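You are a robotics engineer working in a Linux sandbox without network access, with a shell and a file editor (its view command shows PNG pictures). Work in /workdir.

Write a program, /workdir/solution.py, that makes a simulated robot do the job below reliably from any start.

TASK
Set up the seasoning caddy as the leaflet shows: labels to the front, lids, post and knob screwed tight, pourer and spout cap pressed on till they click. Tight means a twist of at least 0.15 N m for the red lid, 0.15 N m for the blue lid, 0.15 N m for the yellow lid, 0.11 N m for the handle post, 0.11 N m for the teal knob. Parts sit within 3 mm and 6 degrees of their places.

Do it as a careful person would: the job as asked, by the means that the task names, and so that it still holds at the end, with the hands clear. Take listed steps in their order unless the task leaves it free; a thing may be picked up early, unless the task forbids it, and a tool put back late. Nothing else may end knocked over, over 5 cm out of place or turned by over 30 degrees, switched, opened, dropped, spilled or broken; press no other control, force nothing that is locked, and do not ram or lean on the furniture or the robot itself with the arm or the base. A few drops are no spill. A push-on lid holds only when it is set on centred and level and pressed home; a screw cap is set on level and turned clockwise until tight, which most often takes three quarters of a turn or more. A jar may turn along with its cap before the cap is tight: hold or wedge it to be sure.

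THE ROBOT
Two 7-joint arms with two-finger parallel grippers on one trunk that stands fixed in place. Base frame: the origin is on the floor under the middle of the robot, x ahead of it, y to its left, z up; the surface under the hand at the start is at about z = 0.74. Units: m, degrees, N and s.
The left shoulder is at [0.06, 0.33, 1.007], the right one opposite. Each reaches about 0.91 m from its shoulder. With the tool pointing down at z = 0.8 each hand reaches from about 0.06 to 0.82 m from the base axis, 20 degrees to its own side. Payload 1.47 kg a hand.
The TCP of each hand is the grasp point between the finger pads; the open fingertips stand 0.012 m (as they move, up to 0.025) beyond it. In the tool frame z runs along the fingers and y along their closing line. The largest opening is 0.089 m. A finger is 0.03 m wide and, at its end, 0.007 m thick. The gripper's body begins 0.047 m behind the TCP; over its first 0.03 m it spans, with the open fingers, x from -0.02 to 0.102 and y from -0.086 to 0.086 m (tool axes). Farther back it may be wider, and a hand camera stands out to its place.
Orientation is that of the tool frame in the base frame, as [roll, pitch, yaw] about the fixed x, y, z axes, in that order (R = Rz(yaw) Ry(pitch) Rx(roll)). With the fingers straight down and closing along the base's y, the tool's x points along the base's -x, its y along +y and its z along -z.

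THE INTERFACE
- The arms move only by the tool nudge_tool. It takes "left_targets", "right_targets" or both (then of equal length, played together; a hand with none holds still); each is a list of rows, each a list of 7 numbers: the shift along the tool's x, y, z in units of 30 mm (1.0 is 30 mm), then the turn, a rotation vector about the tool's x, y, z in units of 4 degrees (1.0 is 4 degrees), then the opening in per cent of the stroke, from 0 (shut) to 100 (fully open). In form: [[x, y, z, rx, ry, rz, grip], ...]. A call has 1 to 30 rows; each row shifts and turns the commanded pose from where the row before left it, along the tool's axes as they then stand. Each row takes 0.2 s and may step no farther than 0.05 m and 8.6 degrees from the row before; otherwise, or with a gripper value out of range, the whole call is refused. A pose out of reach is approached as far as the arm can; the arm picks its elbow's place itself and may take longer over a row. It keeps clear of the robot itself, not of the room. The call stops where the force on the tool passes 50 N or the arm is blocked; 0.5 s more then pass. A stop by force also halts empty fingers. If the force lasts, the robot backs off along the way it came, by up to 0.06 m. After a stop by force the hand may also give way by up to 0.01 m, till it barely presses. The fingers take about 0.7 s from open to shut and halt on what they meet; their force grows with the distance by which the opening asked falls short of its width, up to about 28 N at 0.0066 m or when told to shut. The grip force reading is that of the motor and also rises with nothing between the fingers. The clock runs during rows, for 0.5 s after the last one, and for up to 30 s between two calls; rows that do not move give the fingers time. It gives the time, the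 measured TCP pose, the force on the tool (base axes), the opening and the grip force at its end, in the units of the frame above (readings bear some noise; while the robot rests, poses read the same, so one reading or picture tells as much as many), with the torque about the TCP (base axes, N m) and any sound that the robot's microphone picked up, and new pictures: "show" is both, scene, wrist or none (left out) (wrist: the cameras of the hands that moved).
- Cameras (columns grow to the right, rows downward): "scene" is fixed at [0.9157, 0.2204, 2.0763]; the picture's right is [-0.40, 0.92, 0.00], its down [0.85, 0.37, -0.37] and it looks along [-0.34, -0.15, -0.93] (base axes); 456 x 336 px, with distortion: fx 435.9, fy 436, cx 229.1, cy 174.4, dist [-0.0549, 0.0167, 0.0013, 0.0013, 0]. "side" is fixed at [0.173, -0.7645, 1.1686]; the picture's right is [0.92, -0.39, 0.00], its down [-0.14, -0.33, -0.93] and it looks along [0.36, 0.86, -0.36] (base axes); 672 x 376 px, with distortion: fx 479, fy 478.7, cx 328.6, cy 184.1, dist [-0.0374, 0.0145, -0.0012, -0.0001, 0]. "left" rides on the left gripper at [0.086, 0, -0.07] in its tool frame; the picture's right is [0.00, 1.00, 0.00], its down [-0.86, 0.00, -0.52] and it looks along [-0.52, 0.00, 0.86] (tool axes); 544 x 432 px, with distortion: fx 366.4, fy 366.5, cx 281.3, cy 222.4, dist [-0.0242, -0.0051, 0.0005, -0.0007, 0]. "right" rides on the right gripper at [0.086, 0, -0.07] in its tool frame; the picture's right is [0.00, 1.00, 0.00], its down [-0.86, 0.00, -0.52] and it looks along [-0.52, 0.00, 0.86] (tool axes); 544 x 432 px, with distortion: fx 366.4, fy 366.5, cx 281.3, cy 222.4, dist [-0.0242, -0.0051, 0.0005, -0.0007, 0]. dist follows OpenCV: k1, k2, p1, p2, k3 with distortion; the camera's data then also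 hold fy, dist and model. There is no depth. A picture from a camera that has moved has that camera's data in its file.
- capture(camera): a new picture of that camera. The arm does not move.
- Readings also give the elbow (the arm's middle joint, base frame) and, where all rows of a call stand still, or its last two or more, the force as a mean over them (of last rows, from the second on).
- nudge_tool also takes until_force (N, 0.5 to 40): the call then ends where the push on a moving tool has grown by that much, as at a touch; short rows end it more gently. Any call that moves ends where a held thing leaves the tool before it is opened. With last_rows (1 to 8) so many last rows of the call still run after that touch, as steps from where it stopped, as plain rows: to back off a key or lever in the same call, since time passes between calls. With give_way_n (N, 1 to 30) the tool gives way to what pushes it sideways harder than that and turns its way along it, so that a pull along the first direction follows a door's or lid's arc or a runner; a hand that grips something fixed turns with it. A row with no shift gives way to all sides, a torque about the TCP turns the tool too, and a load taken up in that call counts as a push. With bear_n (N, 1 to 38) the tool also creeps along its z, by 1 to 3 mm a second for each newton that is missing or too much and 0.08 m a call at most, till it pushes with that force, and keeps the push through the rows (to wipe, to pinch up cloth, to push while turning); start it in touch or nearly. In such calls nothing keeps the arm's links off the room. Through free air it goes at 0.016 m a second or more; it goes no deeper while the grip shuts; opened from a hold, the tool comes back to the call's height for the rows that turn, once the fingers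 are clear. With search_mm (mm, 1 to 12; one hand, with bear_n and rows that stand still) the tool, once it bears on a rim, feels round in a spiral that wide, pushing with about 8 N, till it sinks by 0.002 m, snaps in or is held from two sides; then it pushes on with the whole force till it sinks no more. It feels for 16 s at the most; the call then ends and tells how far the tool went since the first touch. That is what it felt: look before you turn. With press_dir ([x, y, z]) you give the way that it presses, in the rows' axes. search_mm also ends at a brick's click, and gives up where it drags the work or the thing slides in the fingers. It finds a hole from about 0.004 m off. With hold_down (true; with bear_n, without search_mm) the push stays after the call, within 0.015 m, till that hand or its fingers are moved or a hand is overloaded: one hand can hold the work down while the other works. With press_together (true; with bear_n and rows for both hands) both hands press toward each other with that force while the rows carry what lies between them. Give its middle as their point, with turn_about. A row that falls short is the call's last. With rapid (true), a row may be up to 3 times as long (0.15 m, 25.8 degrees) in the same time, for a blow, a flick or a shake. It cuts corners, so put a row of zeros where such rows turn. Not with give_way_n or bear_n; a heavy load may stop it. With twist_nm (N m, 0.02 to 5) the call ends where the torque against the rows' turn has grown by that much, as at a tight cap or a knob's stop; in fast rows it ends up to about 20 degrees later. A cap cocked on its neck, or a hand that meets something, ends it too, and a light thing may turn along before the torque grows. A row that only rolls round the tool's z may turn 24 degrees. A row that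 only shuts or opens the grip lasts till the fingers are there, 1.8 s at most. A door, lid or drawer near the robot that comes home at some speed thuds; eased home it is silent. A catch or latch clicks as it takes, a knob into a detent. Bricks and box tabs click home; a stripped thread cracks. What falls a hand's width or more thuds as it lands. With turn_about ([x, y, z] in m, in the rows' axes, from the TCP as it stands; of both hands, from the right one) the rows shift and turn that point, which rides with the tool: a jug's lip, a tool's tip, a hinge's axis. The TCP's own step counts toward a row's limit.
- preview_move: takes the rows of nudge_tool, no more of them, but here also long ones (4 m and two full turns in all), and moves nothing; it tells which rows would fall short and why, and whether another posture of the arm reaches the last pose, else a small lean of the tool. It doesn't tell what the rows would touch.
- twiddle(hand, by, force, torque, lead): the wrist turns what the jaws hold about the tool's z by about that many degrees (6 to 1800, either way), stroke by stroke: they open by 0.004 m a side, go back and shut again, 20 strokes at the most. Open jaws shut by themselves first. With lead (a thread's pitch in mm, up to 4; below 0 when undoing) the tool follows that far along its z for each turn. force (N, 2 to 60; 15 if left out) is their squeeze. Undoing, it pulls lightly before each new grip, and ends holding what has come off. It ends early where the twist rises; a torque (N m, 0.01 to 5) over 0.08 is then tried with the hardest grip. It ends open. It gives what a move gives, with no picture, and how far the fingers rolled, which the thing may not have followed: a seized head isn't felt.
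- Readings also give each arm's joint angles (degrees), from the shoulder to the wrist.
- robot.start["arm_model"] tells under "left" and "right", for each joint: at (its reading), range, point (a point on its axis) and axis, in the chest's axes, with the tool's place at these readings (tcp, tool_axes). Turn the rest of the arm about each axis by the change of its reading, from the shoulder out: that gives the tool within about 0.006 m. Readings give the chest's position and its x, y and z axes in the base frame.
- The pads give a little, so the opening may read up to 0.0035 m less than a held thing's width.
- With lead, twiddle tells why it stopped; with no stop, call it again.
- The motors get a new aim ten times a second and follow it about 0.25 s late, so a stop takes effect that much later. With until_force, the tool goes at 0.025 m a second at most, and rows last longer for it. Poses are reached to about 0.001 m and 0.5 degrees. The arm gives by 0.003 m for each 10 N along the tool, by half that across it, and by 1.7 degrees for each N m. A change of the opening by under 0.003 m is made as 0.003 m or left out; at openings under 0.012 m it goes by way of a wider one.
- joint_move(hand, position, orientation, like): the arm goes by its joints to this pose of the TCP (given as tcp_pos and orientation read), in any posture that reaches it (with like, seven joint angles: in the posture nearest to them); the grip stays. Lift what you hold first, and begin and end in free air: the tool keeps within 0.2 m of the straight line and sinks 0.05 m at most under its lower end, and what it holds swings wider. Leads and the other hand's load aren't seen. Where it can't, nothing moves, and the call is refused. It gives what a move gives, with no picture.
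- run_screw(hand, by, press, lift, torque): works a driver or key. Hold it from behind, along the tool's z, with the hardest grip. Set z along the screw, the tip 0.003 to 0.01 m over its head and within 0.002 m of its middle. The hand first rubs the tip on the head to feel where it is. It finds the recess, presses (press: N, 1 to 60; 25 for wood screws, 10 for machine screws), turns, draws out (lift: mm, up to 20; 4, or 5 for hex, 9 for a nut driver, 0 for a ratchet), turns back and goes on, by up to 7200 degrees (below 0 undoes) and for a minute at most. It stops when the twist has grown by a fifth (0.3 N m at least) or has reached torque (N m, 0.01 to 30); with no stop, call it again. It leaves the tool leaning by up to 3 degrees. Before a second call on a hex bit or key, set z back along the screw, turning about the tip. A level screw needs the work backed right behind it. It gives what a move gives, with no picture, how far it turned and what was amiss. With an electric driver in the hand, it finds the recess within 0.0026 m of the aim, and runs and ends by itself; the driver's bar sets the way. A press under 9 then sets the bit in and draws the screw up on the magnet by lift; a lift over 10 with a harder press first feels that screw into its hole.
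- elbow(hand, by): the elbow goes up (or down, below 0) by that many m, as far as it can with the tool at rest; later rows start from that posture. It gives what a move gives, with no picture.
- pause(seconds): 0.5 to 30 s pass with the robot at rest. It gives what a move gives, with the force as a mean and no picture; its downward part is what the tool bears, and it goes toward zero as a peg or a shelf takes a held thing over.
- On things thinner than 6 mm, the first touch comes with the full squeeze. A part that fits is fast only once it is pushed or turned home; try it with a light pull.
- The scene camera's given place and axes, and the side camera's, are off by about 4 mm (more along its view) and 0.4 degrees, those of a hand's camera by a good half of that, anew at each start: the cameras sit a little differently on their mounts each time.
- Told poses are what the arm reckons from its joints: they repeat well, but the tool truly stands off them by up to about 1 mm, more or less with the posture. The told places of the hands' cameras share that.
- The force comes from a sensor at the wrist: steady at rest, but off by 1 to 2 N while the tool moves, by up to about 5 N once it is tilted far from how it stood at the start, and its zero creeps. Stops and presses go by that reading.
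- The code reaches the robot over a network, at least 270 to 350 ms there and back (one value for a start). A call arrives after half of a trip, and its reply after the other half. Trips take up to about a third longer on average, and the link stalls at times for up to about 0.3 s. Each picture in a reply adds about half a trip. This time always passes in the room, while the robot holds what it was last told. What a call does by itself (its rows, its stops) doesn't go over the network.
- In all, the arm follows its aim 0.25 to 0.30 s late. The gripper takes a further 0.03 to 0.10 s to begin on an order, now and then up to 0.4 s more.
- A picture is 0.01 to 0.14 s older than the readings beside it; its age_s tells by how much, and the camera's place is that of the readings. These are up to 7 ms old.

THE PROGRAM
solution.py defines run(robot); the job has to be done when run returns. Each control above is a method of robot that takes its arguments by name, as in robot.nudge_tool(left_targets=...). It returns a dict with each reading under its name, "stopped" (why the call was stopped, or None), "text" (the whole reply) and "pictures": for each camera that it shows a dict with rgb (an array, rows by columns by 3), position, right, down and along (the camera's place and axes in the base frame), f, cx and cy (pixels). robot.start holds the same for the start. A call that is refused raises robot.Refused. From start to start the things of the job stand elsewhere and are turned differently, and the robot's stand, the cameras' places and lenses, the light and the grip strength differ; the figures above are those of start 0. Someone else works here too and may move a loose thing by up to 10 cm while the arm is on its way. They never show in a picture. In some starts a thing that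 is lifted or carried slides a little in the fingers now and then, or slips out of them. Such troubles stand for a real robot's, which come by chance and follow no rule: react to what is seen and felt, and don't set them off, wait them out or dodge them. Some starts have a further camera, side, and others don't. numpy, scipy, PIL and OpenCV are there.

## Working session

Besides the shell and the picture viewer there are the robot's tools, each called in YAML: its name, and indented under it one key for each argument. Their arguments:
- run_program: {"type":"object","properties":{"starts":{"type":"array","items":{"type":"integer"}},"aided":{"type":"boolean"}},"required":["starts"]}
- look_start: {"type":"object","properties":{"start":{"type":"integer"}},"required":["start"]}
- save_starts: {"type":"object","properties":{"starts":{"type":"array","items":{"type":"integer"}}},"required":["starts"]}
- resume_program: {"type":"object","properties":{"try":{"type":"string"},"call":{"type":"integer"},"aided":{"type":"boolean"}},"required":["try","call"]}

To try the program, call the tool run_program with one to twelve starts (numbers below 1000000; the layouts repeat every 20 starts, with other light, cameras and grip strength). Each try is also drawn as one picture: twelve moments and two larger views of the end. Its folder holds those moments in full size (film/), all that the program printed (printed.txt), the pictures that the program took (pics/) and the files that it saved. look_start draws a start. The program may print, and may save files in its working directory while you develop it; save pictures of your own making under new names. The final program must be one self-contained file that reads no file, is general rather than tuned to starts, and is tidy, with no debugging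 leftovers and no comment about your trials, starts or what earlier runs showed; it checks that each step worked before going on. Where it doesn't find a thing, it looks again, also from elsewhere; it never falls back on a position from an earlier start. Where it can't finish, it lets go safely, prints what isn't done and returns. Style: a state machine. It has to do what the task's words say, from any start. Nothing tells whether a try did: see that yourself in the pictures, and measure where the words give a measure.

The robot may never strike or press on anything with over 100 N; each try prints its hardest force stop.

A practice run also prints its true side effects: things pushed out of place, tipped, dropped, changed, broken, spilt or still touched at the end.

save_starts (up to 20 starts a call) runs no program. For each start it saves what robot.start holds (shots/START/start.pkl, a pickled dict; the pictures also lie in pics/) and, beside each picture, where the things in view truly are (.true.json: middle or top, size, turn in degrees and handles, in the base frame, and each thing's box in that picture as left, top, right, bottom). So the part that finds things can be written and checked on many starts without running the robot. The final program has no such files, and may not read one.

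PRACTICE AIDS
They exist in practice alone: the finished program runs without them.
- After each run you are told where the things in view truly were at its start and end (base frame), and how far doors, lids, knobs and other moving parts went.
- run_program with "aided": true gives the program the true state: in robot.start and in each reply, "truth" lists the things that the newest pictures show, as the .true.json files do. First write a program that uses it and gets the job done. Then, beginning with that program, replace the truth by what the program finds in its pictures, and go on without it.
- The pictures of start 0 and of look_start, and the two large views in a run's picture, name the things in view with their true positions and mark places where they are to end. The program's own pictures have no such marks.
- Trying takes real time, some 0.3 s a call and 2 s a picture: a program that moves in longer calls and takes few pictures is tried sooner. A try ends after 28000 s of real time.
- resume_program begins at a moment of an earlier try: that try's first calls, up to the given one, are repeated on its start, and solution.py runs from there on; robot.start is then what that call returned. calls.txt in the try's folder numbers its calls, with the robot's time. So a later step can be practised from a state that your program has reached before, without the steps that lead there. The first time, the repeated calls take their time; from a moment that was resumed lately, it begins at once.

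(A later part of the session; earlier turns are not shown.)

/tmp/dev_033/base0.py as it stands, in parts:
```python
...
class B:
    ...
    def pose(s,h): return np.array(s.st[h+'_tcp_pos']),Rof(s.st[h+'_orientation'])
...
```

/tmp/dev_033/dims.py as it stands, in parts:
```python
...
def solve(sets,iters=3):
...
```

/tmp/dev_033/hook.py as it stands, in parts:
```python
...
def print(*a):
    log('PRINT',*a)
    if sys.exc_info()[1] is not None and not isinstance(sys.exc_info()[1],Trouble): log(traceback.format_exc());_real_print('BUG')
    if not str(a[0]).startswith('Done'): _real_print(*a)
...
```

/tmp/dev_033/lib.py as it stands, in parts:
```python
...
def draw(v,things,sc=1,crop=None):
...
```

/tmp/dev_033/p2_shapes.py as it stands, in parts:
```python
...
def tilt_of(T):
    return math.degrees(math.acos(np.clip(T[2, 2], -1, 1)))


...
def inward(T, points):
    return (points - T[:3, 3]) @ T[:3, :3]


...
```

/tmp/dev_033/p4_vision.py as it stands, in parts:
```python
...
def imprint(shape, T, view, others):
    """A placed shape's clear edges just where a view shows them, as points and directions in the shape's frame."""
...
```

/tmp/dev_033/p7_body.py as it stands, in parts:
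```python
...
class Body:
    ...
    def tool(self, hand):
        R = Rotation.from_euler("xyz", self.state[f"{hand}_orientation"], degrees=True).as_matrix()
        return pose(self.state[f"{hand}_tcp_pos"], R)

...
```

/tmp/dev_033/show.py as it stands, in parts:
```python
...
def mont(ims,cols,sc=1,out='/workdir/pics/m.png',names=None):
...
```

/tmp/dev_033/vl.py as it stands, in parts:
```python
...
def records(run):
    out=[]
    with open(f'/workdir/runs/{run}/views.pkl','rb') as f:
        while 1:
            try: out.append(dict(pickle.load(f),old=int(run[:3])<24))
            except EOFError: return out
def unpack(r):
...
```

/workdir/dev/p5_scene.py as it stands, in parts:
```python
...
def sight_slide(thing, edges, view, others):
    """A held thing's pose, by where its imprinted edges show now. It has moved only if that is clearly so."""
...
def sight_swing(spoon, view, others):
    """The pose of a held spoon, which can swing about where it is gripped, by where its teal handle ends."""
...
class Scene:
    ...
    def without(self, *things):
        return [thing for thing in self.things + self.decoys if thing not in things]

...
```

```bash
cd /workdir; cat dev/p9_job.py
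```

```text
class Job:
    """A state machine. Each state is a method that does one thing, checks it and gives the next state."""

    MOST_TRIES, MOST_TROUBLES = 10, 25
    TOUR_SHIFTS = ((0.1, 0.06), (-0.06, -0.07), (0.12, -0.1), (0, 0))

    def __init__(self, robot):
        self.body, self.scene = Body(robot), Scene()
        self.planner = Planner(self.body, self.scene)
        self.pilot = Pilot(self.body, self.planner)
        self.todo = leaflet()
        self.tours = self.troubles = 0
        # The part in work, the hand that works on it, and that hand's stance and opening for the next touch.
        self.part = self.hand = self.stance = self.opening = None
        # Where the part is to be set down if that isn't on its base, and where it was taken from.
        self.spot = self.origin = None
        # Its edges as they showed between the fingers, and the degrees by which it has been turned on its thread.
        self.edges, self.turned = None, 0.0
        # How often it has failed to go in since it was taken, and how far it has moved in the fingers.
        self.misses, self.slid = 0, 0.0
        # Whether it has been taken so that it must go to the other hand first.
        self.passes = False

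    def run(self):
        state = self.survey
        while state:
            try:
                state = state()
            except (Trouble, ArithmeticError, LookupError, TypeError, ValueError, cv2.error) as trouble:
                print(f"Trouble in '{state.__name__}': {trouble}")
                self.troubles += 1
                ends = {self.give_up: self.finish, self.finish: None}
                state = ends.get(state, self.recover if self.troubles < self.MOST_TROUBLES else self.give_up)

    @property
    def step(self):
        return next(step for step in self.todo if step.kind == self.part.kind)

    @property
    def base(self):
        return self.scene.of(self.step.base)[0]

    @property
    def hold(self):
        """The part's pose in the frame of the tool that holds it, or None."""
        load = self.pilot.loads.get(self.hand)
        return load and load[1]

    def goal(self):
        side = label_sides(self.part)[0] if self.part.kind in POCKETS else 0
        return self.base.pose @ self.step.place @ standing([0, 0, 0], -90 * side)

    def survey(self):
        """Tours the table with both cameras and finds the things on it."""
        views = []
        for hand in HANDS:
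            self.pilot.park(hand)
        for hand in HANDS[::-1]:
            self.body.set_opening(hand, WIDE)
            views += self.body.cameras[hand].calibrate([self.body.look(hand)] + self.pilot.tour(hand))
        self.scene.measure_table(views)
        self.scene.find(views)
        self.scene.verify(views)
        self.scene.fill(0.28)
        self.scene.carve(views)
        self.tours = 1
        return self.choose

    def choose(self):
        """Picks the next part in the leaflet's order; within one number, the one nearest to its place."""
        if not self.todo:
            return self.finish
        steps = [step for step in self.todo if step.number == self.todo[0].number]
        if self.scene.lost or {"caddy", *(step.kind for step in steps)} & set(self.scene.missing()):
            return self.search
        if self.part in self.scene.things and (self.hold is not None or self.part.base):
            self.step.tries += 1
        else:
            def effort(step, thing):
                place = self.scene.of(step.base)[0].pose @ step.place
                return step.tries + np.linalg.norm(thing.middle - place[:3, 3])

            step, self.part = min(((step, thing) for step in steps for thing in self.scene.of(step.kind)
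                                   if thing.base is None), key=lambda pair: effort(*pair))
            self.todo.sort(key=lambda other: other is not step)
            step.tries += 1
        if self.step.tries > self.MOST_TRIES:
            return self.give_up
        if self.hold is not None:
            return self.carry
        if self.part.base:
            return self.come_over if self.step.pitch or self.step.pressed else self.check
        return self.inspect

    def search(self):
        """Looks round the place where a thing was lost, or else over the whole table from new places."""
        if self.scene.lost:
            thing = self.scene.lost[0]
            views = self.pilot.overlook(thing.middle)
            self.scene.lost.remove(thing)
            if thing.kind == "caddy":
                self.scene.follow_caddy(thing, views)
            self.scene.verify(views, self.part if self.hold is not None else None)
            self.scene.find(views, thing.middle[:2] - 0.17, thing.middle[:2] + 0.17)
        elif self.tours > 2 * len(self.TOUR_SHIFTS):
            return self.give_up
        else:
            shift = self.TOUR_SHIFTS[self.tours % len(self.TOUR_SHIFTS) - 1]
            views = [view for hand in HANDS for view in self.pilot.tour(hand, shift)]
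            self.tours += 1
            if self.tours > len(self.TOUR_SHIFTS):
                self.scene.unsettled.update(self.scene.missing())
            self.scene.verify(views)
            self.scene.find(views)
        self.scene.carve(views)
        return self.choose

    def inspect(self):
        """Looks closely at what tells how the part rests and how it is turned."""
        part = self.part
        if not part.inspected:
            part.inspected = part.kind == "spoon" and not part.lies and self.look_at_bowl() or self.look_all_round()
            if not part.inspected:
                self.scene.lose(part)
        for side in label_sides(part) if part.kind in POCKETS and part.inspected else ():
            if len(label_sides(part)) > 1 and side in label_sides(part):
                self.look_for_label(side)
        return self.choose if self.scene.lost else self.plan

    def look_from(self, point, ways):
        """A list with a close view of a point on the part, from one of these directions."""
        eyes = [point + far * unit(way) for way in ways for far in (0.15, 0.2)]
        views = self.pilot.peek(point, [eye for eye in eyes if not self.scene.hides(eye, point, 0.005, self.part)]
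                                or eyes)
        self.scene.verify(views, self.part)
        return views

    def look_all_round(self):
        """Finds how the part rests by looks from above and aslant, and tells whether it is there at all."""
        part = self.part
        above = self.look_from(outward(part.pose, part.shape.wire[:, 2].max() * UP) if not part.lies else part.middle,
                               [UP]) or self.look_from(part.middle, UP + 0.4 * heading(np.arange(0, 360, 60)))
        if above and self.scene.reorient(part, above, self.scene.leans(part.kind)) < UNSURE:
            return False
        leans = [lean for lean in self.scene.leans(part.kind)
                 if not above or part.kind not in BORES or bool(lean % 180) == part.lies]
        side = part.pose[:3, 2 if part.kind in BORES else 0]
        sides = [side, -side] if part.lies else heading(np.arange(0, 360, 60))
        views = above + self.look_from(part.middle, [UP + side for side in sides])
        if views and self.scene.reorient(part, views, leans) < UNSURE:
            return False
        if views and part.kind in BORES and is_end_for_end(part, views[-1 if part.lies else 0]):
            part.pose = part.flipped()
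            self.scene.refit(part, views)
        return part.kind != "spoon" or part.lies or self.look_at_bowl()

    def look_for_label(self, side):
        frame = side_of(self.part, side)
        ways = [unit([aside, -out, 1]) for out in (0.65, 0.95) for aside in (0, 0.45, -0.45)]
        eyes = [eye for eye in outward(frame, 0.26 * np.array(ways))
                if not self.scene.hides(eye, frame[:3, 3] - 0.018 * UP, 0.012, self.part)]
        views = self.pilot.peek(frame[:3, 3], eyes)
        self.scene.verify(views)
        if self.part.base:
            read_label(self.part, views, self.scene.without(self.part))

    def look_at_bowl(self):
        """Takes the spoon's pose from a look from straight above, and tells whether that worked."""
        for view in self.look_from(outward(self.part.pose, 0.1 * UP), [UP]):
            T = sight_bowl(self.part, view)
            if T is not None:
                self.part.pose = T
                return True
        return False

    def plan(self):
        """Finds a way to take the part to its place, if need be by way of a free spot or of the other hand."""
        part, step, planner = self.part, self.step, self.planner
        awkward = part.kind in SPARE_GRIPS and tilt_of(part.pose) > (45 if part.kind == "spoon" else 135)
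        part.grip = (SPARE_GRIPS if awkward else GRIPS)[part.kind]
        task = part, self.goal(), step.sunk, bool(step.pitch)
        unread = part.kind in POCKETS and len(label_sides(part)) > 1
        direct = None if unread or awkward else planner.transfer(*task)
        transfer = direct or not awkward and planner.relay(*task) or planner.exchange(part)
        if not transfer:
            views = self.pilot.overlook(part.middle)
            self.scene.verify(views)
            self.scene.carve(views)
            part.inspected &= not part.lies
            raise Trouble(f"no way to take the {part.kind} to its place")
        self.hand, self.opening, self.stance = transfer.hand, transfer.opening, transfer.pick
        self.spot, self.passes = None if direct else transfer.goal, transfer.goal is None
        return self.approach

    def come_over(self):
        """Finds a stance on the axis of a part that sits on its base, to screw it or to press it on."""
        part, options = self.part, []
        for hand in HANDS:
            if self.step.pressed:
                top = pose((part.shape.high[2] + fingertips(0)) * UP, pointing_down(0))
                tools = [part.pose @ standing([0, 0, 0], yaw) @ top for yaw in part.grip.turns]
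                found = [(WIDE / 2, stance) for stance in self.planner.stances(
                    hand, tools, 0, self.scene.without(part, part.base), (0.035, 0.02))]
            else:
                found = self.planner.picks(hand, part, grasps(part.grip)[0][1], part.grip.turns)
            options += [(stance.cost + self.body.is_home(hand), hand, opening, stance) for opening, stance in found]
        if not options:
            raise Trouble(f"no hand gets over the {part.kind}")
        _, self.hand, self.opening, self.stance = min(options, key=lambda option: option[0])
        return self.approach

    def approach(self):
        """Comes down to hover over the part, looking on the way, and lines the hand up with it."""
        body, hand, part = self.body, self.hand, self.part
        kind, grasp = part.kind, np.linalg.solve(part.pose, self.stance.tool)
        down = self.pilot.set_out(hand, self.stance.q, self.opening)
        if not down:
            raise Trouble(f"no clear way to the {kind}")
        for corners in ([], down):
            body.glide(hand, corners)
            view = body.look(hand)
            self.scene.verify([view])
            if self.scene.lost or part.kind != kind:
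                return self.recover
        if self.scene.is_gone(part, [view], 0.03):
            self.scene.lose(part)
            return self.recover
        self.stance = self.stance._replace(tool=part.pose @ grasp)
        body.glide(hand, [raised(self.stance.tool, self.stance.rise)])
        self.scene.unsettled.add(kind)
        if part.base and self.step.pressed:
            return self.press
        if body.lower(hand, self.stance.rise, self.stance.rise - 0.004) and (
                body.tool(hand) - self.stance.tool)[2, 3] > 0.002:
            raise Trouble(f"the fingers met something on their way down to the {kind}")
        return self.screw if part.base else self.grasp

    def is_gripped(self):
        return -0.005 < self.body.opening(self.hand) - self.part.grip.width < 0.003

    def grasp(self):
        """Shuts the fingers on the part and lifts it."""
        body, hand, part = self.body, self.hand, self.part
        body.set_opening(hand, 0)
        if not self.is_gripped():
            body.set_opening(hand, self.opening)
            part.inspected = False
            raise Trouble(f"the fingers don't have the {part.kind} by its width")
        self.origin = part.pose
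        self.note_hold()
        body.glide(hand, [raised(body.tool(hand), self.stance.rise)], 0.01)
        self.measure_hold(body.look(hand))
        return self.hand_over if self.passes else self.carry

    def note_hold(self):
        """Notes how the part sits, and shows, between fingers that have just shut on it."""
        part, view = self.part, self.body.look(self.hand)
        hold = np.linalg.solve(view.tool, part.pose)
        hold[1, 3] -= outward(hold, part.grip.height * UP)[1]
        self.edges = imprint(part.shape, view.tool @ hold, view, self.scene.without(part))
        self.pilot.loads[self.hand] = part, hold
        self.misses, self.slid = 0, 0.0

    def measure_hold(self, view):
        """Sees how the part sits in the fingers. Gives how far it has moved in them since the last look."""
        part, others = self.part, self.scene.without(self.part)
        if not self.is_gripped():
            raise Trouble(f"the {part.kind} has left the fingers")
        part.pose = before = view.tool @ self.hold
        if self.edges:
            part.pose = sight_slide(part, self.edges, view, others)
        if part.grip is GRIPS["spoon"]:
            part.pose = sight_swing(part, view, others)
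        if part.kind in POCKETS:
            read_label(part, [view], others)
        self.pilot.loads[self.hand] = part, np.linalg.solve(view.tool, part.pose)
        moved = np.linalg.norm(outward(part.pose, part.shape.wire) - outward(before, part.shape.wire), axis=1).max()
        self.slid += moved
        return moved

    def hand_over(self):
        """Holds the part out high over the table, for the other hand to take it from its top."""
        body, part, giver, taker = self.body, self.part, self.hand, other_hand(self.hand)
        self.passes, self.spot, grip = False, self.origin, GRIPS[part.kind]
        meeting = self.planner.meeting(giver, part, self.hold)
        if not meeting:
            raise Trouble(f"the hands can't meet with the {part.kind}")
        for hand in (giver, taker):
            self.pilot.park(hand)
        body.glide(giver, [meeting.offer @ WAITING, meeting.offer])
        body.set_opening(taker, grip.width + 2 * PLAY)
        self.measure_hold(body.look(giver))
        tool = part.pose @ meeting.grasp
        body.glide(taker, [tool @ WAITING, tool @ pose([0, 0, -0.04])])
        if not body.follow(taker, between(body.tool(taker), tool, 0.003), until_force=4):
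            body.set_opening(taker, 0)
        has_it = body.grips[taker] == 0 and -0.005 < body.opening(taker) - grip.width < 0.003
        leaver = giver if has_it else taker
        body.set_opening(leaver, (part.grip if has_it else grip).width + 2 * PLAY)
        if has_it:
            self.pilot.loads[giver], self.pilot.loads[taker] = None, (part, np.linalg.inv(meeting.grasp))
            self.hand, part.grip, self.edges = taker, grip, None
            self.spot = None if part.kind == "spoon" else next(self.planner.rests(part, yaw_of(self.goal())), None)
        for hand in (leaver, other_hand(leaver)):
            body.glide(hand, [body.tool(hand) @ WAITING], 0.01)
            body.glide(hand, [HOMES[hand]])
        if not has_it:
            raise Trouble(f"the {taker} hand didn't get hold of the {part.kind}")
        part.pose = body.tool(taker) @ self.hold
        self.note_hold()
        return self.carry

    def carry(self):
        """Takes the part to hover over its place or, if it can't go there as it is held, over the table."""
        retake = self.misses >= 2 and self.part.kind != "spoon"
        first = [] if retake and self.spot is None else [self.spot]
        spots = self.planner.rests(self.part, yaw_of(self.goal()))
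        for spot in itertools.chain(first, spots, [self.origin, raised(self.origin, 0.008)]):
            goal, sunk = (self.goal(), self.step.sunk) if spot is None else (spot, 0.0)
            for stance in self.planner.places(self.hand, self.part, self.hold, goal, sunk)[:3]:
                if self.pilot.travel(self.hand, stance.q):
                    self.stance, self.spot = stance, spot
                    return self.seat if spot is None else self.set_down
        raise Trouble(f"no way on with the {self.part.kind}")

    def set_down(self):
        """Lowers the part till it stands on the table, and lets go."""
        body, hand, part = self.body, self.hand, self.part
        if self.measure_hold(body.look(hand)) > 0.003:
            return self.choose
        body.lower(hand, self.stance.rise + 0.006, self.stance.rise - 0.006)
        part.pose = pose([*(body.tool(hand) @ self.hold)[:2, 3], self.spot[2, 3]], self.spot[:3, :3])
        part.inspected = not self.misses and part.kind != "spoon"
        self.let_go()
        self.scene.verify([body.look(hand)], None if part.inspected else part)
        return self.choose

    def let_go(self):
        self.body.set_opening(self.hand, self.part.grip.width + PLAY)
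        self.pilot.loads[self.hand] = None
        top = outward(self.part.pose, self.part.shape.wire)[:, 2].max()
        tips = outward(self.body.tool(self.hand), gripper(self.body.opening(self.hand)).wire)[:, 2].min()
        self.pilot.rise(self.hand, top - tips + 0.03)

    def seat(self):
        """Lines the part up with its base by one picture of both, and sets it in."""
        body, hand, part, step, base = self.body, self.hand, self.part, self.step, self.base
        place = np.linalg.solve(base.pose, self.stance.tool @ self.hold)
        view = body.look(hand)
        slid = self.measure_hold(view)
        self.scene.verify([view], part)
        if self.scene.lost:
            return self.recover
        if slid > 0.003:
            return self.choose
        if base.base:
            self.scene.refit(self.scene.top_of(base), [view], 0.004)
        aside = pose(0.002 * (self.misses > 1) * heading(120.0 * self.misses))
        body.glide(hand, [aside @ raised(base.pose @ place @ np.linalg.inv(self.hold), self.stance.rise)])
        body.heard = ""
        body.lower(hand, self.height_left() + 0.003, self.height_left() - step.depth - 0.003, 5)
        body.ease_in(hand, self.height_left())
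        return self.feel_in if self.is_on_rim() else self.settle

    def height_left(self):
        """How far the held part is above where it comes to rest on its base."""
        return (self.body.tool(self.hand) @ self.hold - self.goal())[2, 3] - self.step.rest

    def is_on_rim(self):
        """Whether the hand is too high for the part to be in its seat, even if it has slid in the fingers."""
        limit = max(0.0035, 0.45 * self.step.depth)
        if self.height_left() > limit:
            self.measure_hold(self.body.look(self.hand))
        return self.height_left() > limit

    def feel_in(self):
        """Feels for the seat with a part that is on its rim. The spoon would only swing, so it is lifted anew."""
        if self.part.kind != "spoon":
            self.body.feel_round(self.hand)
            self.body.ease_in(self.hand, self.height_left())
        if self.is_on_rim():
            self.misses += 1
            raise Trouble(f"the {self.part.kind} doesn't go into the {self.base.kind}")
        return self.settle

    def settle(self):
        """Leaves the part in its seat, unless it is to be screwed and the fingers have it right for that."""
        part, step = self.part, self.step
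        part.base, part.pose, self.turned = self.base, raised(self.goal(), step.rest), 0.0
        if step.pitch and self.hold[2, 2] < -0.999 and abs(self.hold[0, 3]) < 0.002 and self.slid < 0.003:
            self.pilot.loads[self.hand] = None
            return self.screw
        self.let_go()
        if step.pressed and "snap" in self.body.heard:
            return self.tick_off
        return self.come_over if step.pitch or step.pressed else self.check

    def screw(self):
        """Turns the part clockwise till it stops. One that stops at once sits askew on its thread."""
        for _ in range(4):
            stopped, turned = self.body.twiddle(self.hand, 1080, self.step.pitch)
            self.turned += turned
            if stopped:
                return self.tighten if self.turned > 200 else self.unscrew
        self.part.base, self.part.pose = None, raised(self.goal(), self.step.rest)
        raise Trouble(f"the {self.part.kind} turns without getting tight")

    def tighten(self):
        """Twists on in small steps, reading the torque at rest, till it is well above what is asked."""
        body, hand, wanted = self.body, self.hand, self.step.torque
        tool = body.tool(hand)
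        if self.planner.glides(hand, body.joints(hand), [tool @ standing([0, 0, 0], 30)]) is None:
            body.glide(hand, [tool @ standing([0, 0, 0], -35)])
        idle, torque, turned = body.twist(hand), 0.0, 0.0
        body.set_opening(hand, 0)
        while torque < wanted and turned < 30:
            degrees = np.clip((wanted - torque) / 0.25, 0.4, 1.3)
            body.nudge(hand, np.radians([[0, 0, 0, 0, 0, degrees], [0] * 6, [0] * 6]))
            torque, turned = max(torque, body.twist(hand) - idle), turned + degrees
        self.part.pose = self.goal()
        self.let_go()
        if torque < 0.65 * wanted:
            raise Trouble(f"the {self.part.kind} took only {torque:.2f} N m")
        return self.tick_off

    def press(self):
        """Presses on the part's top with the shut fingertips, harder and harder, till it clicks."""
        body, hand = self.body, self.hand
        body.set_opening(hand, 0)
        body.heard = ""
        if not body.lower(hand, self.stance.rise + 0.006, self.stance.rise - 0.006):
            raise Trouble(f"the fingertips don't meet the {self.part.kind}")
        for force in (15, 22, 30, 38):
            if "snap" not in body.heard:
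                body.hold_still(hand, 8, bear_n=force, give_way_n=2)
        if "snap" not in body.heard:
            body.follow(hand, between(body.tool(hand), raised(body.tool(hand), -0.016), 0.001), until_force=40)
        self.pilot.rise(hand, 0.045)
        body.set_opening(hand, WIDE / 2)
        if "snap" not in body.heard and self.step.tries < 3:
            raise Trouble(f"the {self.part.kind} didn't click")
        return self.tick_off if "snap" in body.heard else self.check

    def is_in_place(self, views):
        part = self.part
        if self.base.kind == "caddy":
            self.scene.refit(self.base, views, 0.003)
        part.pose = self.goal()
        return bool(views) and self.scene.refit(part, views, 0.003) > SURE

    def check(self):
        """Looks whether the part sits in its place, and turned as it should be."""
        part, base, right = self.part, self.base, True
        eyes = part.middle + 0.2 * unit(UP + 0.5 * heading(np.arange(0, 360, 60)))
        if not (self.look_at_bowl() if part.kind == "spoon" else self.is_in_place([self.body.look(self.hand)])
                or self.is_in_place(self.pilot.peek(part.middle, eyes))):
            self.scene.lose(part)
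            raise Trouble(f"the {part.kind} isn't on the {base.kind}")
        if part.kind in POCKETS:
            side = label_sides(part)[0]
            if part.bars[side] < LABELLED:
                self.look_for_label(side)
            right = label_sides(part)[0] == side
        if part.kind == "spoon":
            off = np.linalg.solve(self.goal(), part.pose)
            right = abs(yaw_of(off)) < 4 and np.linalg.norm(off[:3, 3]) < 0.005
        if right:
            return self.tick_off
        print(f"The {part.kind} sits the wrong way, so it is taken out again.")
        part.base = None
        return self.choose

    def tick_off(self):
        print(f"Done: {self.step.name}.")
        self.part.pose = self.part.pose if self.part.kind in POCKETS else self.goal()
        self.todo.remove(self.step)
        self.scene.unsettled.discard(self.part.kind)
        self.part = None
        return self.choose

    def unscrew(self):
        """Frees a part that has jammed on its thread, to set it on anew."""
        self.body.twiddle(self.hand, -self.turned - 120, self.step.pitch)
        self.part.base, self.part.pose, self.spot = None, raised(self.goal(), self.step.rest), None
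        self.step.tries += 1
        return self.grasp if self.step.tries <= self.MOST_TRIES else self.recover

    def recover(self):
        """Notes a part that has left the fingers, and takes the hand up out of the way."""
        if self.tours == 0:
            return self.survey
        if self.hold is not None:
            self.body.hold_still(self.hand, 4)
            self.part.pose = self.body.tool(self.hand) @ self.hold
            if not self.is_gripped():
                self.pilot.loads[self.hand] = None
                if np.linalg.norm((self.part.pose - self.goal())[:2, 3]) < 0.008:
                    self.part.base, self.part.pose = self.base, raised(self.goal(), self.step.rest)
                else:
                    self.scene.lose(self.part)
        for hand in HANDS:
            if not self.body.is_home(hand):
                if not self.pilot.loads[hand] and self.body.grips[hand] == 0 and self.body.opening(hand) > 0.005:
                    self.body.set_opening(hand, self.body.opening(hand) + PLAY)
                self.pilot.rise(hand, np.clip(TABLE + 0.22 - self.body.tool(hand)[2, 3], 0.02, 0.08))
        return self.choose

    def give_up(self):
        """Sets down what is held on a free spot, or else straight below the hand."""
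        self.spot = self.origin
        with contextlib.suppress(Trouble):
            for _ in range(3):
                if self.hold is not None and self.carry() == self.set_down:
                    self.set_down()
        if self.hold is not None:
            self.body.lower(self.hand, self.body.tool(self.hand)[2, 3] - TABLE)
            self.let_go()
        return self.finish

    def finish(self):
        """Takes both hands out of the way, and reports."""
        for hand in HANDS:
            try:
                self.pilot.park(hand)
            except Trouble as trouble:
                print(f"The {hand} hand stays where it is: {trouble}")
        print("Not done: " + ", ".join(step.name for step in self.todo) + "." if self.todo else "The caddy is set up.")


def run(robot):
    Job(robot).run()
```

```bash
cd /workdir; cat dev/vl.py dev/tspoon.py dev/lg.sh; cat dev/hook.py
```

```text
exec(open('/workdir/dev/lib.py').read())
class Cam: pass
def records(run):
    out=[]
    with open(f'/workdir/runs/{run}/views.pkl','rb') as f:
        while 1:
            try: out.append(dict(pickle.load(f),old=int(run[:3])<24))
            except EOFError: return out
def unpack(r):
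    c=Cam();c.mount,c.hue=r['snap']['cams'][r['hand']]
    if r.get('old'): c.mount=pose([-.00105,0,0])@c.mount
    p=dict(r['picture']);p['rgb']=cv2.imdecode(p['rgb'],1)
    v=View(p,r['tool'],r['opening'],c);s=r['snap'];S=Scene.__new__(Scene);S.decoys,S.lost,S.doubts,S.unsettled=[],[],[],set()
    S.front,S.wall,S.relief=s['front'],s['wall'],s['relief'].astype(int)
    S.things=[Thing(t[0],t[1]) for t in s['things']]
    for t,x in zip(S.things,s['things']): t.base=None if x[2] is None else S.things[x[2]];t.inspected,t.bars,t.sights,t.label_hue,t.mouth=x[3:]
    part=None if r['part'] is None else S.things[r['part']]
    if r['hold'] is not None: part.pose=r['tool']@r['hold']
    return v,S,part
def rec(run,n): return [r for r in records(run) if r['n']==n][0]
exec(open('/workdir/dev/vl.py').read())
import copy
if not os.path.exists('data/spoon.pkl'):
    C=[]
    for d in sorted(glob.glob('runs/026_*')):
        R=[r for r in records(d[5:]) if r['part'] is not None and r['snap']['things'][r['part']][0]=='spoon' and r['state'] in('grasp','seat','feel_in')]
        if R: C.append((d[9:],R[:5]))
    pickle.dump(C,open('data/spoon.pkl','wb'))
C=pickle.load(open('data/spoon.pkl','rb'))
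ims=[];names=[]
for name,R in C:
    v,S,p=unpack(R[1]);hold=R[1]['hold'];o=[];v,S,p=unpack(R[0]);E=imprint(p.shape,v.tool@hold,v,S.without(p))
    for r in R[1:4]:
        v,S,p=unpack(r);t=[x for x in r['truth'] if x['kind']=='spoon'][0];p.pose=v.tool@hold
        e0=inward(pose(R=v.tool[:3,:3]),p.middle-t['centre'])*1e3
        p.pose=sight_slide(p,E,v,S.without(p));p.pose=sight_swing(p,v,S.without(p));h=np.linalg.solve(v.tool,p.pose)
        o.append('tip %s bowl %.1f'%(((h-hold)[:3,3]*1e3).round(1),((outward(h,.1*UP)-outward(hold,.1*UP))[2]*1e3)))
        hold=h
        if r is R[2] and len(ims)<8: ims.append(cv2.resize(draw(v,[p],3)[220:1120,650:1030],None,fx=.5,fy=.5));names.append(name)
    print(name,e0.round(1),' | '.join(o))
mont(ims,8,names=names)
#!/bin/bash
# lg.sh RUN FROM TO [grep-v pattern]
awk -v a=$2 -v b=$3 '$1>=a && $1<=b' /workdir/runs/$1/log.txt | grep -v "${4:-XXXX}" | sed -E 's/stopped in row ([0-9]+) \((left|right) hand\)/row \1/; s/the force on the tool changed by as muc/touch/; s/nudge_tool //; s/ tilt 0.0\/0.0//; s/ dyaw -?0.0$//; s/  +/ /g; s/ \[\] / /; s/ Mz .*//' | cut -c1-150


import pickle, sys, time as _time, traceback
_SHORT={'bamboo caddy base':'caddy','garlic shaker':'garlic','salt shaker':'salt','pepper shaker':'pepper','oyster sauce cruet':'cruet','sifter top':'sifter','red lid':'red lid','blue lid':'blue lid','yellow lid':'yellow lid','green pourer':'pourer','black spout cap':'cap','handle post':'post','teal knob':'knob','teal spice spoon':'spoon'}
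_LOG=open('log.txt','w',buffering=1);_J=[None];_N=[0];_ST=['']
_real_print=print
def log(*a): _real_print('%4d %6.0f'%(_N[0],_J[0].body.state['time'] if _J[0] else 0),*a,file=_LOG)
def print(*a):
    log('PRINT',*a)
    if sys.exc_info()[1] is not None and not isinstance(sys.exc_info()[1],Trouble): log(traceback.format_exc());_real_print('BUG')
    if not str(a[0]).startswith('Done'): _real_print(*a)
def _snap(J):
    S=J.scene;T=S.things
    return dict(n=_N[0],front=S.front,wall=S.wall,relief=S.relief.astype(np.int8),
      things=[(t.kind,t.pose,T.index(t.base) if t.base else None,t.inspected,t.bars,t.sights,t.label_hue,t.mouth) for t in T],
      todo=[(s.name,s.tries) for s in J.todo],cams={h:(c.mount,c.hue) for h,c in J.body.cameras.items()},grips=dict(J.body.grips))
_call=Body.call
def _c(self,control,**a):
    try: r=_call(self,control,**a)
    except Refusal as e:
        log('    REFUSED',str(e)[:90],'from',self.joints(a['hand']).round() if 'hand' in a else '','to',np.round(a.get('like',0)));raise
    _N[0]+=1
    h=a.get('hand') or ('left' if 'left_targets' in a else 'right')
    extra=[l for l in self.state['text'].splitlines() if l.startswith(('heard','fingers rolled'))]
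    if control=='joint_move':
        m=np.abs(self.joints(h)-a['like']).max()
        if m>6: extra.append('miss %.0f'%m)
    o={k:v for k,v in a.items() if k in('until_force','bear_n','search_mm','by')}
    if r or extra or o: log('   ',control,o,r[:70],extra,'z %.4f op %.4f F %s Mz %.2f'%(self.tool(h)[2,3],self.opening(h),np.round(self.force(h),0),self.twist(h)))
    return r
Body.call=_c
_look=Body.look
def _l(self,hand):
    v=_look(self,hand);J=_J[0];T=J.scene.things
    tr=[dict(t,kind=_SHORT.get(t['name'],t['name'])) for t in self.state.get('truth') or []]
    p=dict(v.picture);p['rgb']=cv2.imencode('.png',p['rgb'])[1]
    pickle.dump(dict(n=_N[0],state=_ST[0],hand=hand,picture=p,tool=v.tool,opening=v.opening,truth=tr,part=T.index(J.part) if J.part in T else None,hold=J.hold,snap=_snap(J)),_VIEWS);_VIEWS.flush()
    _J.append(tr);return v
Body.look=_l
_VIEWS=open('views.pkl','wb')
_follow=Body.follow
def _f(self,hand,poses,**o):
    r=_follow(self,hand,poses,**o)
    if poses and not r and np.linalg.norm((self.tool(hand)-poses[-1])[:3,3])>.0012: log('    MISS',np.round((self.tool(hand)-poses[-1])[:3,3]*1e3,1))
    return r
Body.follow=_f
def _err(t):
    c=[x for x in (_J[-1] if len(_J)>1 else []) if x['kind']==t.kind]
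    if not c: return ''
    x=min(c,key=lambda x:np.linalg.norm(t.middle-x['centre']))
    return 'err %s tilt %.1f/%.1f dyaw %.1f'%(np.round((t.middle-x['centre'])*1e3,1),tilt_of(t.pose),x['tilt'],wrap(yaw_of(t.pose)-x['yaw'],90 if t.kind in POCKETS else PERIODS.get(t.kind,1e-3)))
_refit=Scene.refit
def _r(self,t,views,shift=.006):
    p=t.pose;s=_refit(self,t,views,shift);J=_J[0]
    if s<SURE or t is J.part or (J.part and J.part.kind in [x.kind for x in J.todo] and t.kind==J.step.base) or np.abs(t.pose-p)[:3,3].max()>.003: log('    refit',t.kind,'%.2f'%s,'shown %.2f'%agreement(t.shape,t.pose,views,self.without(t))[1],'moved',np.round((t.pose-p)[:2,3]*1e3,1),_err(t))
    return s
Scene.refit=_r
_ro=Scene.reorient
def _o(self,t,views,leans):
    s=_ro(self,t,views,leans);log('    reorient',t.kind,len(views),'%.2f'%s,'axis %.0f'%math.degrees(math.atan2(*t.pose[[1,0],2])),_err(t),[x['yaw'] for x in _J[-1] if x['kind']==t.kind]);return s
Scene.reorient=_o
_mh=Job.measure_hold
def _m(self,view):
    r=_mh(self,view);log('    hold off %.1f'%(r*1e3),'x %.1f z %.1f'%tuple(self.hold[[0,2],3]*1e3),_err(self.part));return r
Job.measure_hold=_m
_tw=Body.twist
def _t(self,hand):
    r=_tw(self,hand)
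    if _ST[0]=='tighten' and sys._getframe(1).f_code.co_name=='tighten': _TQ.append(r)
    return r
Body.twist=_t;_TQ=[]
def _wrap(name):
    f=getattr(Job,name)
    @functools.wraps(f)
    def g(self):
        if _TQ: log('    torques',np.round(_TQ,2));_TQ.clear()
        _ST[0]=name;log(name,self.part.kind if self.part else '',self.hand or '',*(['tilt %.0f yaw %.0f q'%(180-tilt_of(self.stance.tool),yaw_of(self.stance.tool)),self.stance.q.round()] if name in('approach','seat','set_down') else []))
        if name=='choose' and self.part is None:
            pickle.dump(_snap(self),open('snap%03d.pkl'%_N[0],'wb'))
            if STOP and not any(s.kind==STOP for s in self.todo): return None
        return f(self)
    setattr(Job,name,g)
for _n in 'survey choose search inspect plan come_over approach grasp hand_over carry set_down seat feel_in settle screw tighten press check tick_off unscrew recover give_up finish'.split():
    if hasattr(Job,_n): _wrap(_n)
def run(robot):
    np.set_printoptions(suppress=True,linewidth=200)
    if SNAP:
        import base64,zlib
        s,start=pickle.loads(zlib.decompress(base64.b64decode(SNAP)));now=robot.start
        class R:
            def __getattr__(_,k): return getattr(robot,k)
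        r=R();r.start={**start,**{k:v for k,v in now.items() if k not in('pictures','arm_model')}}
        J=_J[0]=Job(r);S=J.scene;_N[0]=s['n'];S.front,S.wall,S.relief=s['front'],s['wall'],s['relief'].astype(int)
        S.things=[Thing(t[0],t[1]) for t in s['things']]
        for t,x in zip(S.things,s['things']): t.base=None if x[2] is None else S.things[x[2]];t.inspected,t.bars,t.sights,t.label_hue,t.mouth=x[3:]
        S.carve([]);J.todo=[st for n,_ in s['todo'] for st in leaflet() if st.name==n];J.body.grips=s['grips'];J.tours=1
        for h,c in J.body.cameras.items(): c.mount,c.hue=s['cams'][h]
        J.survey=J.choose
    else:
        J=_J[0]=Job(robot);st={k:v for k,v in robot.start.items() if k not in('pictures','truth')}
        st['pictures']={h:{k:v for k,v in robot.start['pictures'][h].items() if k!='rgb'} for h in HANDS}
        pickle.dump(st,open('start.pkl','wb'))
    if ONLY: J.todo=[s for s in J.todo if s.kind in ONLY.split(',') and (s.base=='caddy' or s.base in ONLY.split(','))]
    try: J.run()
    except Exception: log(traceback.format_exc());_real_print(traceback.format_exc()[-700:])
    if UNDO and not J.todo:
        B=J.body
        for st in leaflet():
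            if st.pitch and st.kind!='post':
                J.todo=[st];J.part=J.scene.of(st.kind)[0]
                try:
                    J.come_over();J.approach();h=J.hand;idle=B.twist(h);B.set_opening(h,0);q=[]
                    for i in range(14):
                        B.nudge(h,np.radians([[0,0,0,0,0,-.7],[0]*6,[0]*6]));q.append(B.twist(h)-idle)
                    _real_print('UNDO',st.kind,np.round(q,2));J.let_go()
                except Trouble as e: _real_print('undo trouble',e)
        for h in HANDS: J.pilot.park(h)
UNDO=0
# ---- practice only: let parts fall in mid-carry, to try the recovery
DROP=float(DROPP);_RNG=[None];_DROPPED=set();_ARMED=[None]
if DROP:
    _sw=Body.swing
    def _s(self,hand,q):
        J=_J[0]
        if _ARMED[0] and _ST[0]=='carry' and J.pilot.loads[hand]:
            f=_ARMED[0];_ARMED[0]=None
            q0=self.joints(hand);_sw(self,hand,q0+f*(q-q0));J.part.pose=self.tool(hand)@J.hold
            self.set_opening(hand,min(WIDE,self.opening(hand)+.03));self.hold_still(hand,3);self.set_opening(hand,0)
            _real_print('DROPPED',J.part.kind,'call',_N[0],'h %.2f'%(J.part.pose[2,3]-TABLE));log('DROPPED',J.part.kind,J.part.middle.round(3))
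            raise Trouble('test drop')
        return _sw(self,hand,q)
    Body.swing=_s
    _ca=Job.carry
    def carry(self):
        if _RNG[0] is None: _RNG[0]=np.random.default_rng(int(1e4*sum(np.abs(self.body.robot.start['right_tcp_pos']))+1e3*self.body.robot.start['pictures']['left']['f']))
        _ARMED[0]=None
        if self.step.name not in _DROPPED:
            _DROPPED.add(self.step.name)
            if _RNG[0].random()<DROP*(self.part.kind in FALL.split(',') if FALL else .4 if self.part.kind in POCKETS else 1): _ARMED[0]=_RNG[0].uniform(.03,.7)
        return _ca(self)
    Job.carry=carry
    _gu=Job.give_up
    def give_up(self):
        try: _gu(self)
        except Trouble as e: log('give_up trouble',e)
        miss=self.scene.missing();steps=[s for s in self.todo if s.number==self.todo[0].number]
        bad=[s for s in steps if s.kind in miss][:1] or [self.todo[0]]
        _real_print('SKIP',bad[0].name,'call',_N[0]);log('SKIP',bad[0].name)
        gone={bad[0].kind}
        if 'cruet' in gone: gone.add('pourer')
        self.todo=[s for s in self.todo if s is not bad[0] and s.base not in gone]
        _SKIPPED.append(bad[0].kind);self.part=None;self.troubles=0;self.tours=1;self.scene.lost.clear();self.scene.unsettled.clear()
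        return self.choose if len(_SKIPPED)<4 else self.finish
    Job.give_up=give_up;_SKIPPED=[]
    _mi=Scene.missing
    Scene.missing=lambda self:list((collections.Counter(_mi(self))-collections.Counter(_SKIPPED)).elements())
```

```bash
cd /workdir; export OMP_NUM_THREADS=1 OPENBLAS_NUM_THREADS=1; dev/lg.sh 033_start124 505 570 | head -70; cat > /tmp/t124.py <<'E'
exec(open('/workdir/dev/vl.py').read())
R=[r for r in records('033_start124') if r['part'] is not None and r['snap']['things'][r['part']][0]=='spoon' and r['state'] in('grasp','seat','feel_in')]
print([(r['n'],r['state']) for r in R])
v,S,p=unpack(R[1]);hold=R[1]['hold'];v,S,p=unpack(R[0]);E=imprint(p.shape,v.tool@hold,v,S.without(p))
ims=[];names=[]
for r in R[1:4]:
    v,S,p=unpack(r);t=[x for x in r['truth'] if x['kind']=='spoon'][0];p.pose=v.tool@hold
    e=lambda:inward(pose(R=v.tool[:3,:3]),p.middle-t['centre']).round(4)*1e3
    print(r['n'],'before',e(),tilt_of(p.pose),t['tilt'])
    p.pose=sight_slide(p,E,v,S.without(p));print(' slide',e(),tilt_of(p.pose))
    p.pose=sight_swing(p,v,S.without(p));print(' swing',e(),tilt_of(p.pose));hold=np.linalg.solve(v.tool,p.pose)
    ims.append(draw(v,[p],2)[100:864,300:800]);names.append(str(r['n']))
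mont(ims,3,names=names)
E
python3 /tmp/t124.py
```

```text
 507 1335 torques [0.03 0.42]
 507 1335 tick_off knob left
 507 1335 PRINT Done: knob on the post.
 507 1335 choose left
 507 1335 inspect spoon left
 514 1348 MISS [-0.8 -0.3 1.1]
 516 1350 plan spoon left
 516 1350 approach spoon left tilt 10 yaw -24 q [56. 58. -2. 41. -4. 73. 32.]
 526 1371 refit spoon 0.77 shown 0.13 moved [ 0.4 -0.6] err [-0.6 -0.2 -0.2] dyaw 0.7
 526 1371 refit spoon 0.78 shown 0.13 moved [ 0. -0.] err [-0.5 -0.2 -0.2] dyaw 0.7
 528 1376 {'until_force': 4.0} z 0.8598 op 0.0451 F [ 0. -0. -0.]
 528 1376 grasp spoon left
 532 1382 hold off 2.6 x -9.0 z 115.2 err [-1.5 0.6 0. ] tilt 1.5/0.0 dyaw 0.7
 532 1382 carry spoon left
 535 1395 MISS [-0.7 -0.7 1.1]
 536 1396 seat spoon left tilt 11 yaw -179 q [ 9. 49. 18. 48. -9. 95. -156.]
 537 1397 hold off 7.8 x -15.7 z 113.5 err [ 4. -1.6 0.7] tilt 4.2/1.0 dyaw 0.4
 537 1397 refit caddy 0.73 shown 0.48 moved [0.1 0.4] err [-0.5 -0.4 -0.3] dyaw -0.2
 537 1397 choose spoon left
 537 1397 carry spoon left
 540 1403 seat spoon left tilt 16 yaw -148 q [ 13. 49. 2. 47. 8. 96. -134.]
 541 1404 hold off 12.3 x -25.8 z 120.3 err [10.4 4.4 -9.6] tilt 1.0/5.0 dyaw 0.7
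 541 1404 refit caddy 0.73 shown 0.54 moved [-0.1 0.4] err [-0.6 0. -0.3] dyaw -0.3
 541 1404 choose spoon left
 541 1404 carry spoon left
 544 1409 seat spoon left tilt 16 yaw -148 q [ 14. 49. 2. 47. 9. 97. -133.]
 545 1410 hold off 0.0 x -25.8 z 120.3 err [10.6 4.9 -9.2] tilt 0.3/6.0 dyaw 0.7
 545 1410 refit caddy 0.73 shown 0.50 moved [0.2 0.3] err [-0.5 0.4 -0.3] dyaw -0.3
 547 1417 {'until_force': 5} z 0.8905 op 0.0276 F [-1. -1. -0.]
 547 1417 MISS [-1. -0.3 0.8]
 547 1417 settle spoon left
 549 1420 check spoon left
 554 1428 refit caddy 0.78 shown 0.79 moved [-0.6 -0.7] err [-1. -0.3 -0.3] dyaw -0.3
 554 1428 PRINT Trouble in 'check': the spoon isn't on the caddy
 554 1428 recover spoon left
 555 1430 choose spoon left
 555 1430 search spoon left
 567 1449 refit caddy 0.76 shown 1.97 moved [-0.1 0.4] err [-1.1 0. -0.3] dyaw -0.2
 567 1449 choose spoon left
 567 1449 inspect spoon left
 570 1459 MISS [-1.1 0. -1.1]
[(530, 'grasp'), (532, 'grasp'), (537, 'seat'), (541, 'seat'), (545, 'seat')]
532 before [-0.5  0.2 -0.1] 1.2074182697257333e-06 0
 slide [-0.5  0.2 -0.1] 1.2074182697257333e-06
 swing [-1.6  0.1 -0.3] 1.4646939592110022
537 before [-0.8 -0.  -0.8] 0.24350982564977114 1
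 slide [-0.8 -0.  -0.8] 0.24350982564977114
 swing [-3.7 -1.6 -1.5] 4.246327775720132
541 before [-4.  -1.6 -0.8] 0.4512992562932553 5
 slide [-13.3  -1.9   6.3] 0.9890466984504239
 swing [-13.3  -1.9   6.3] 0.9890466984504239
```

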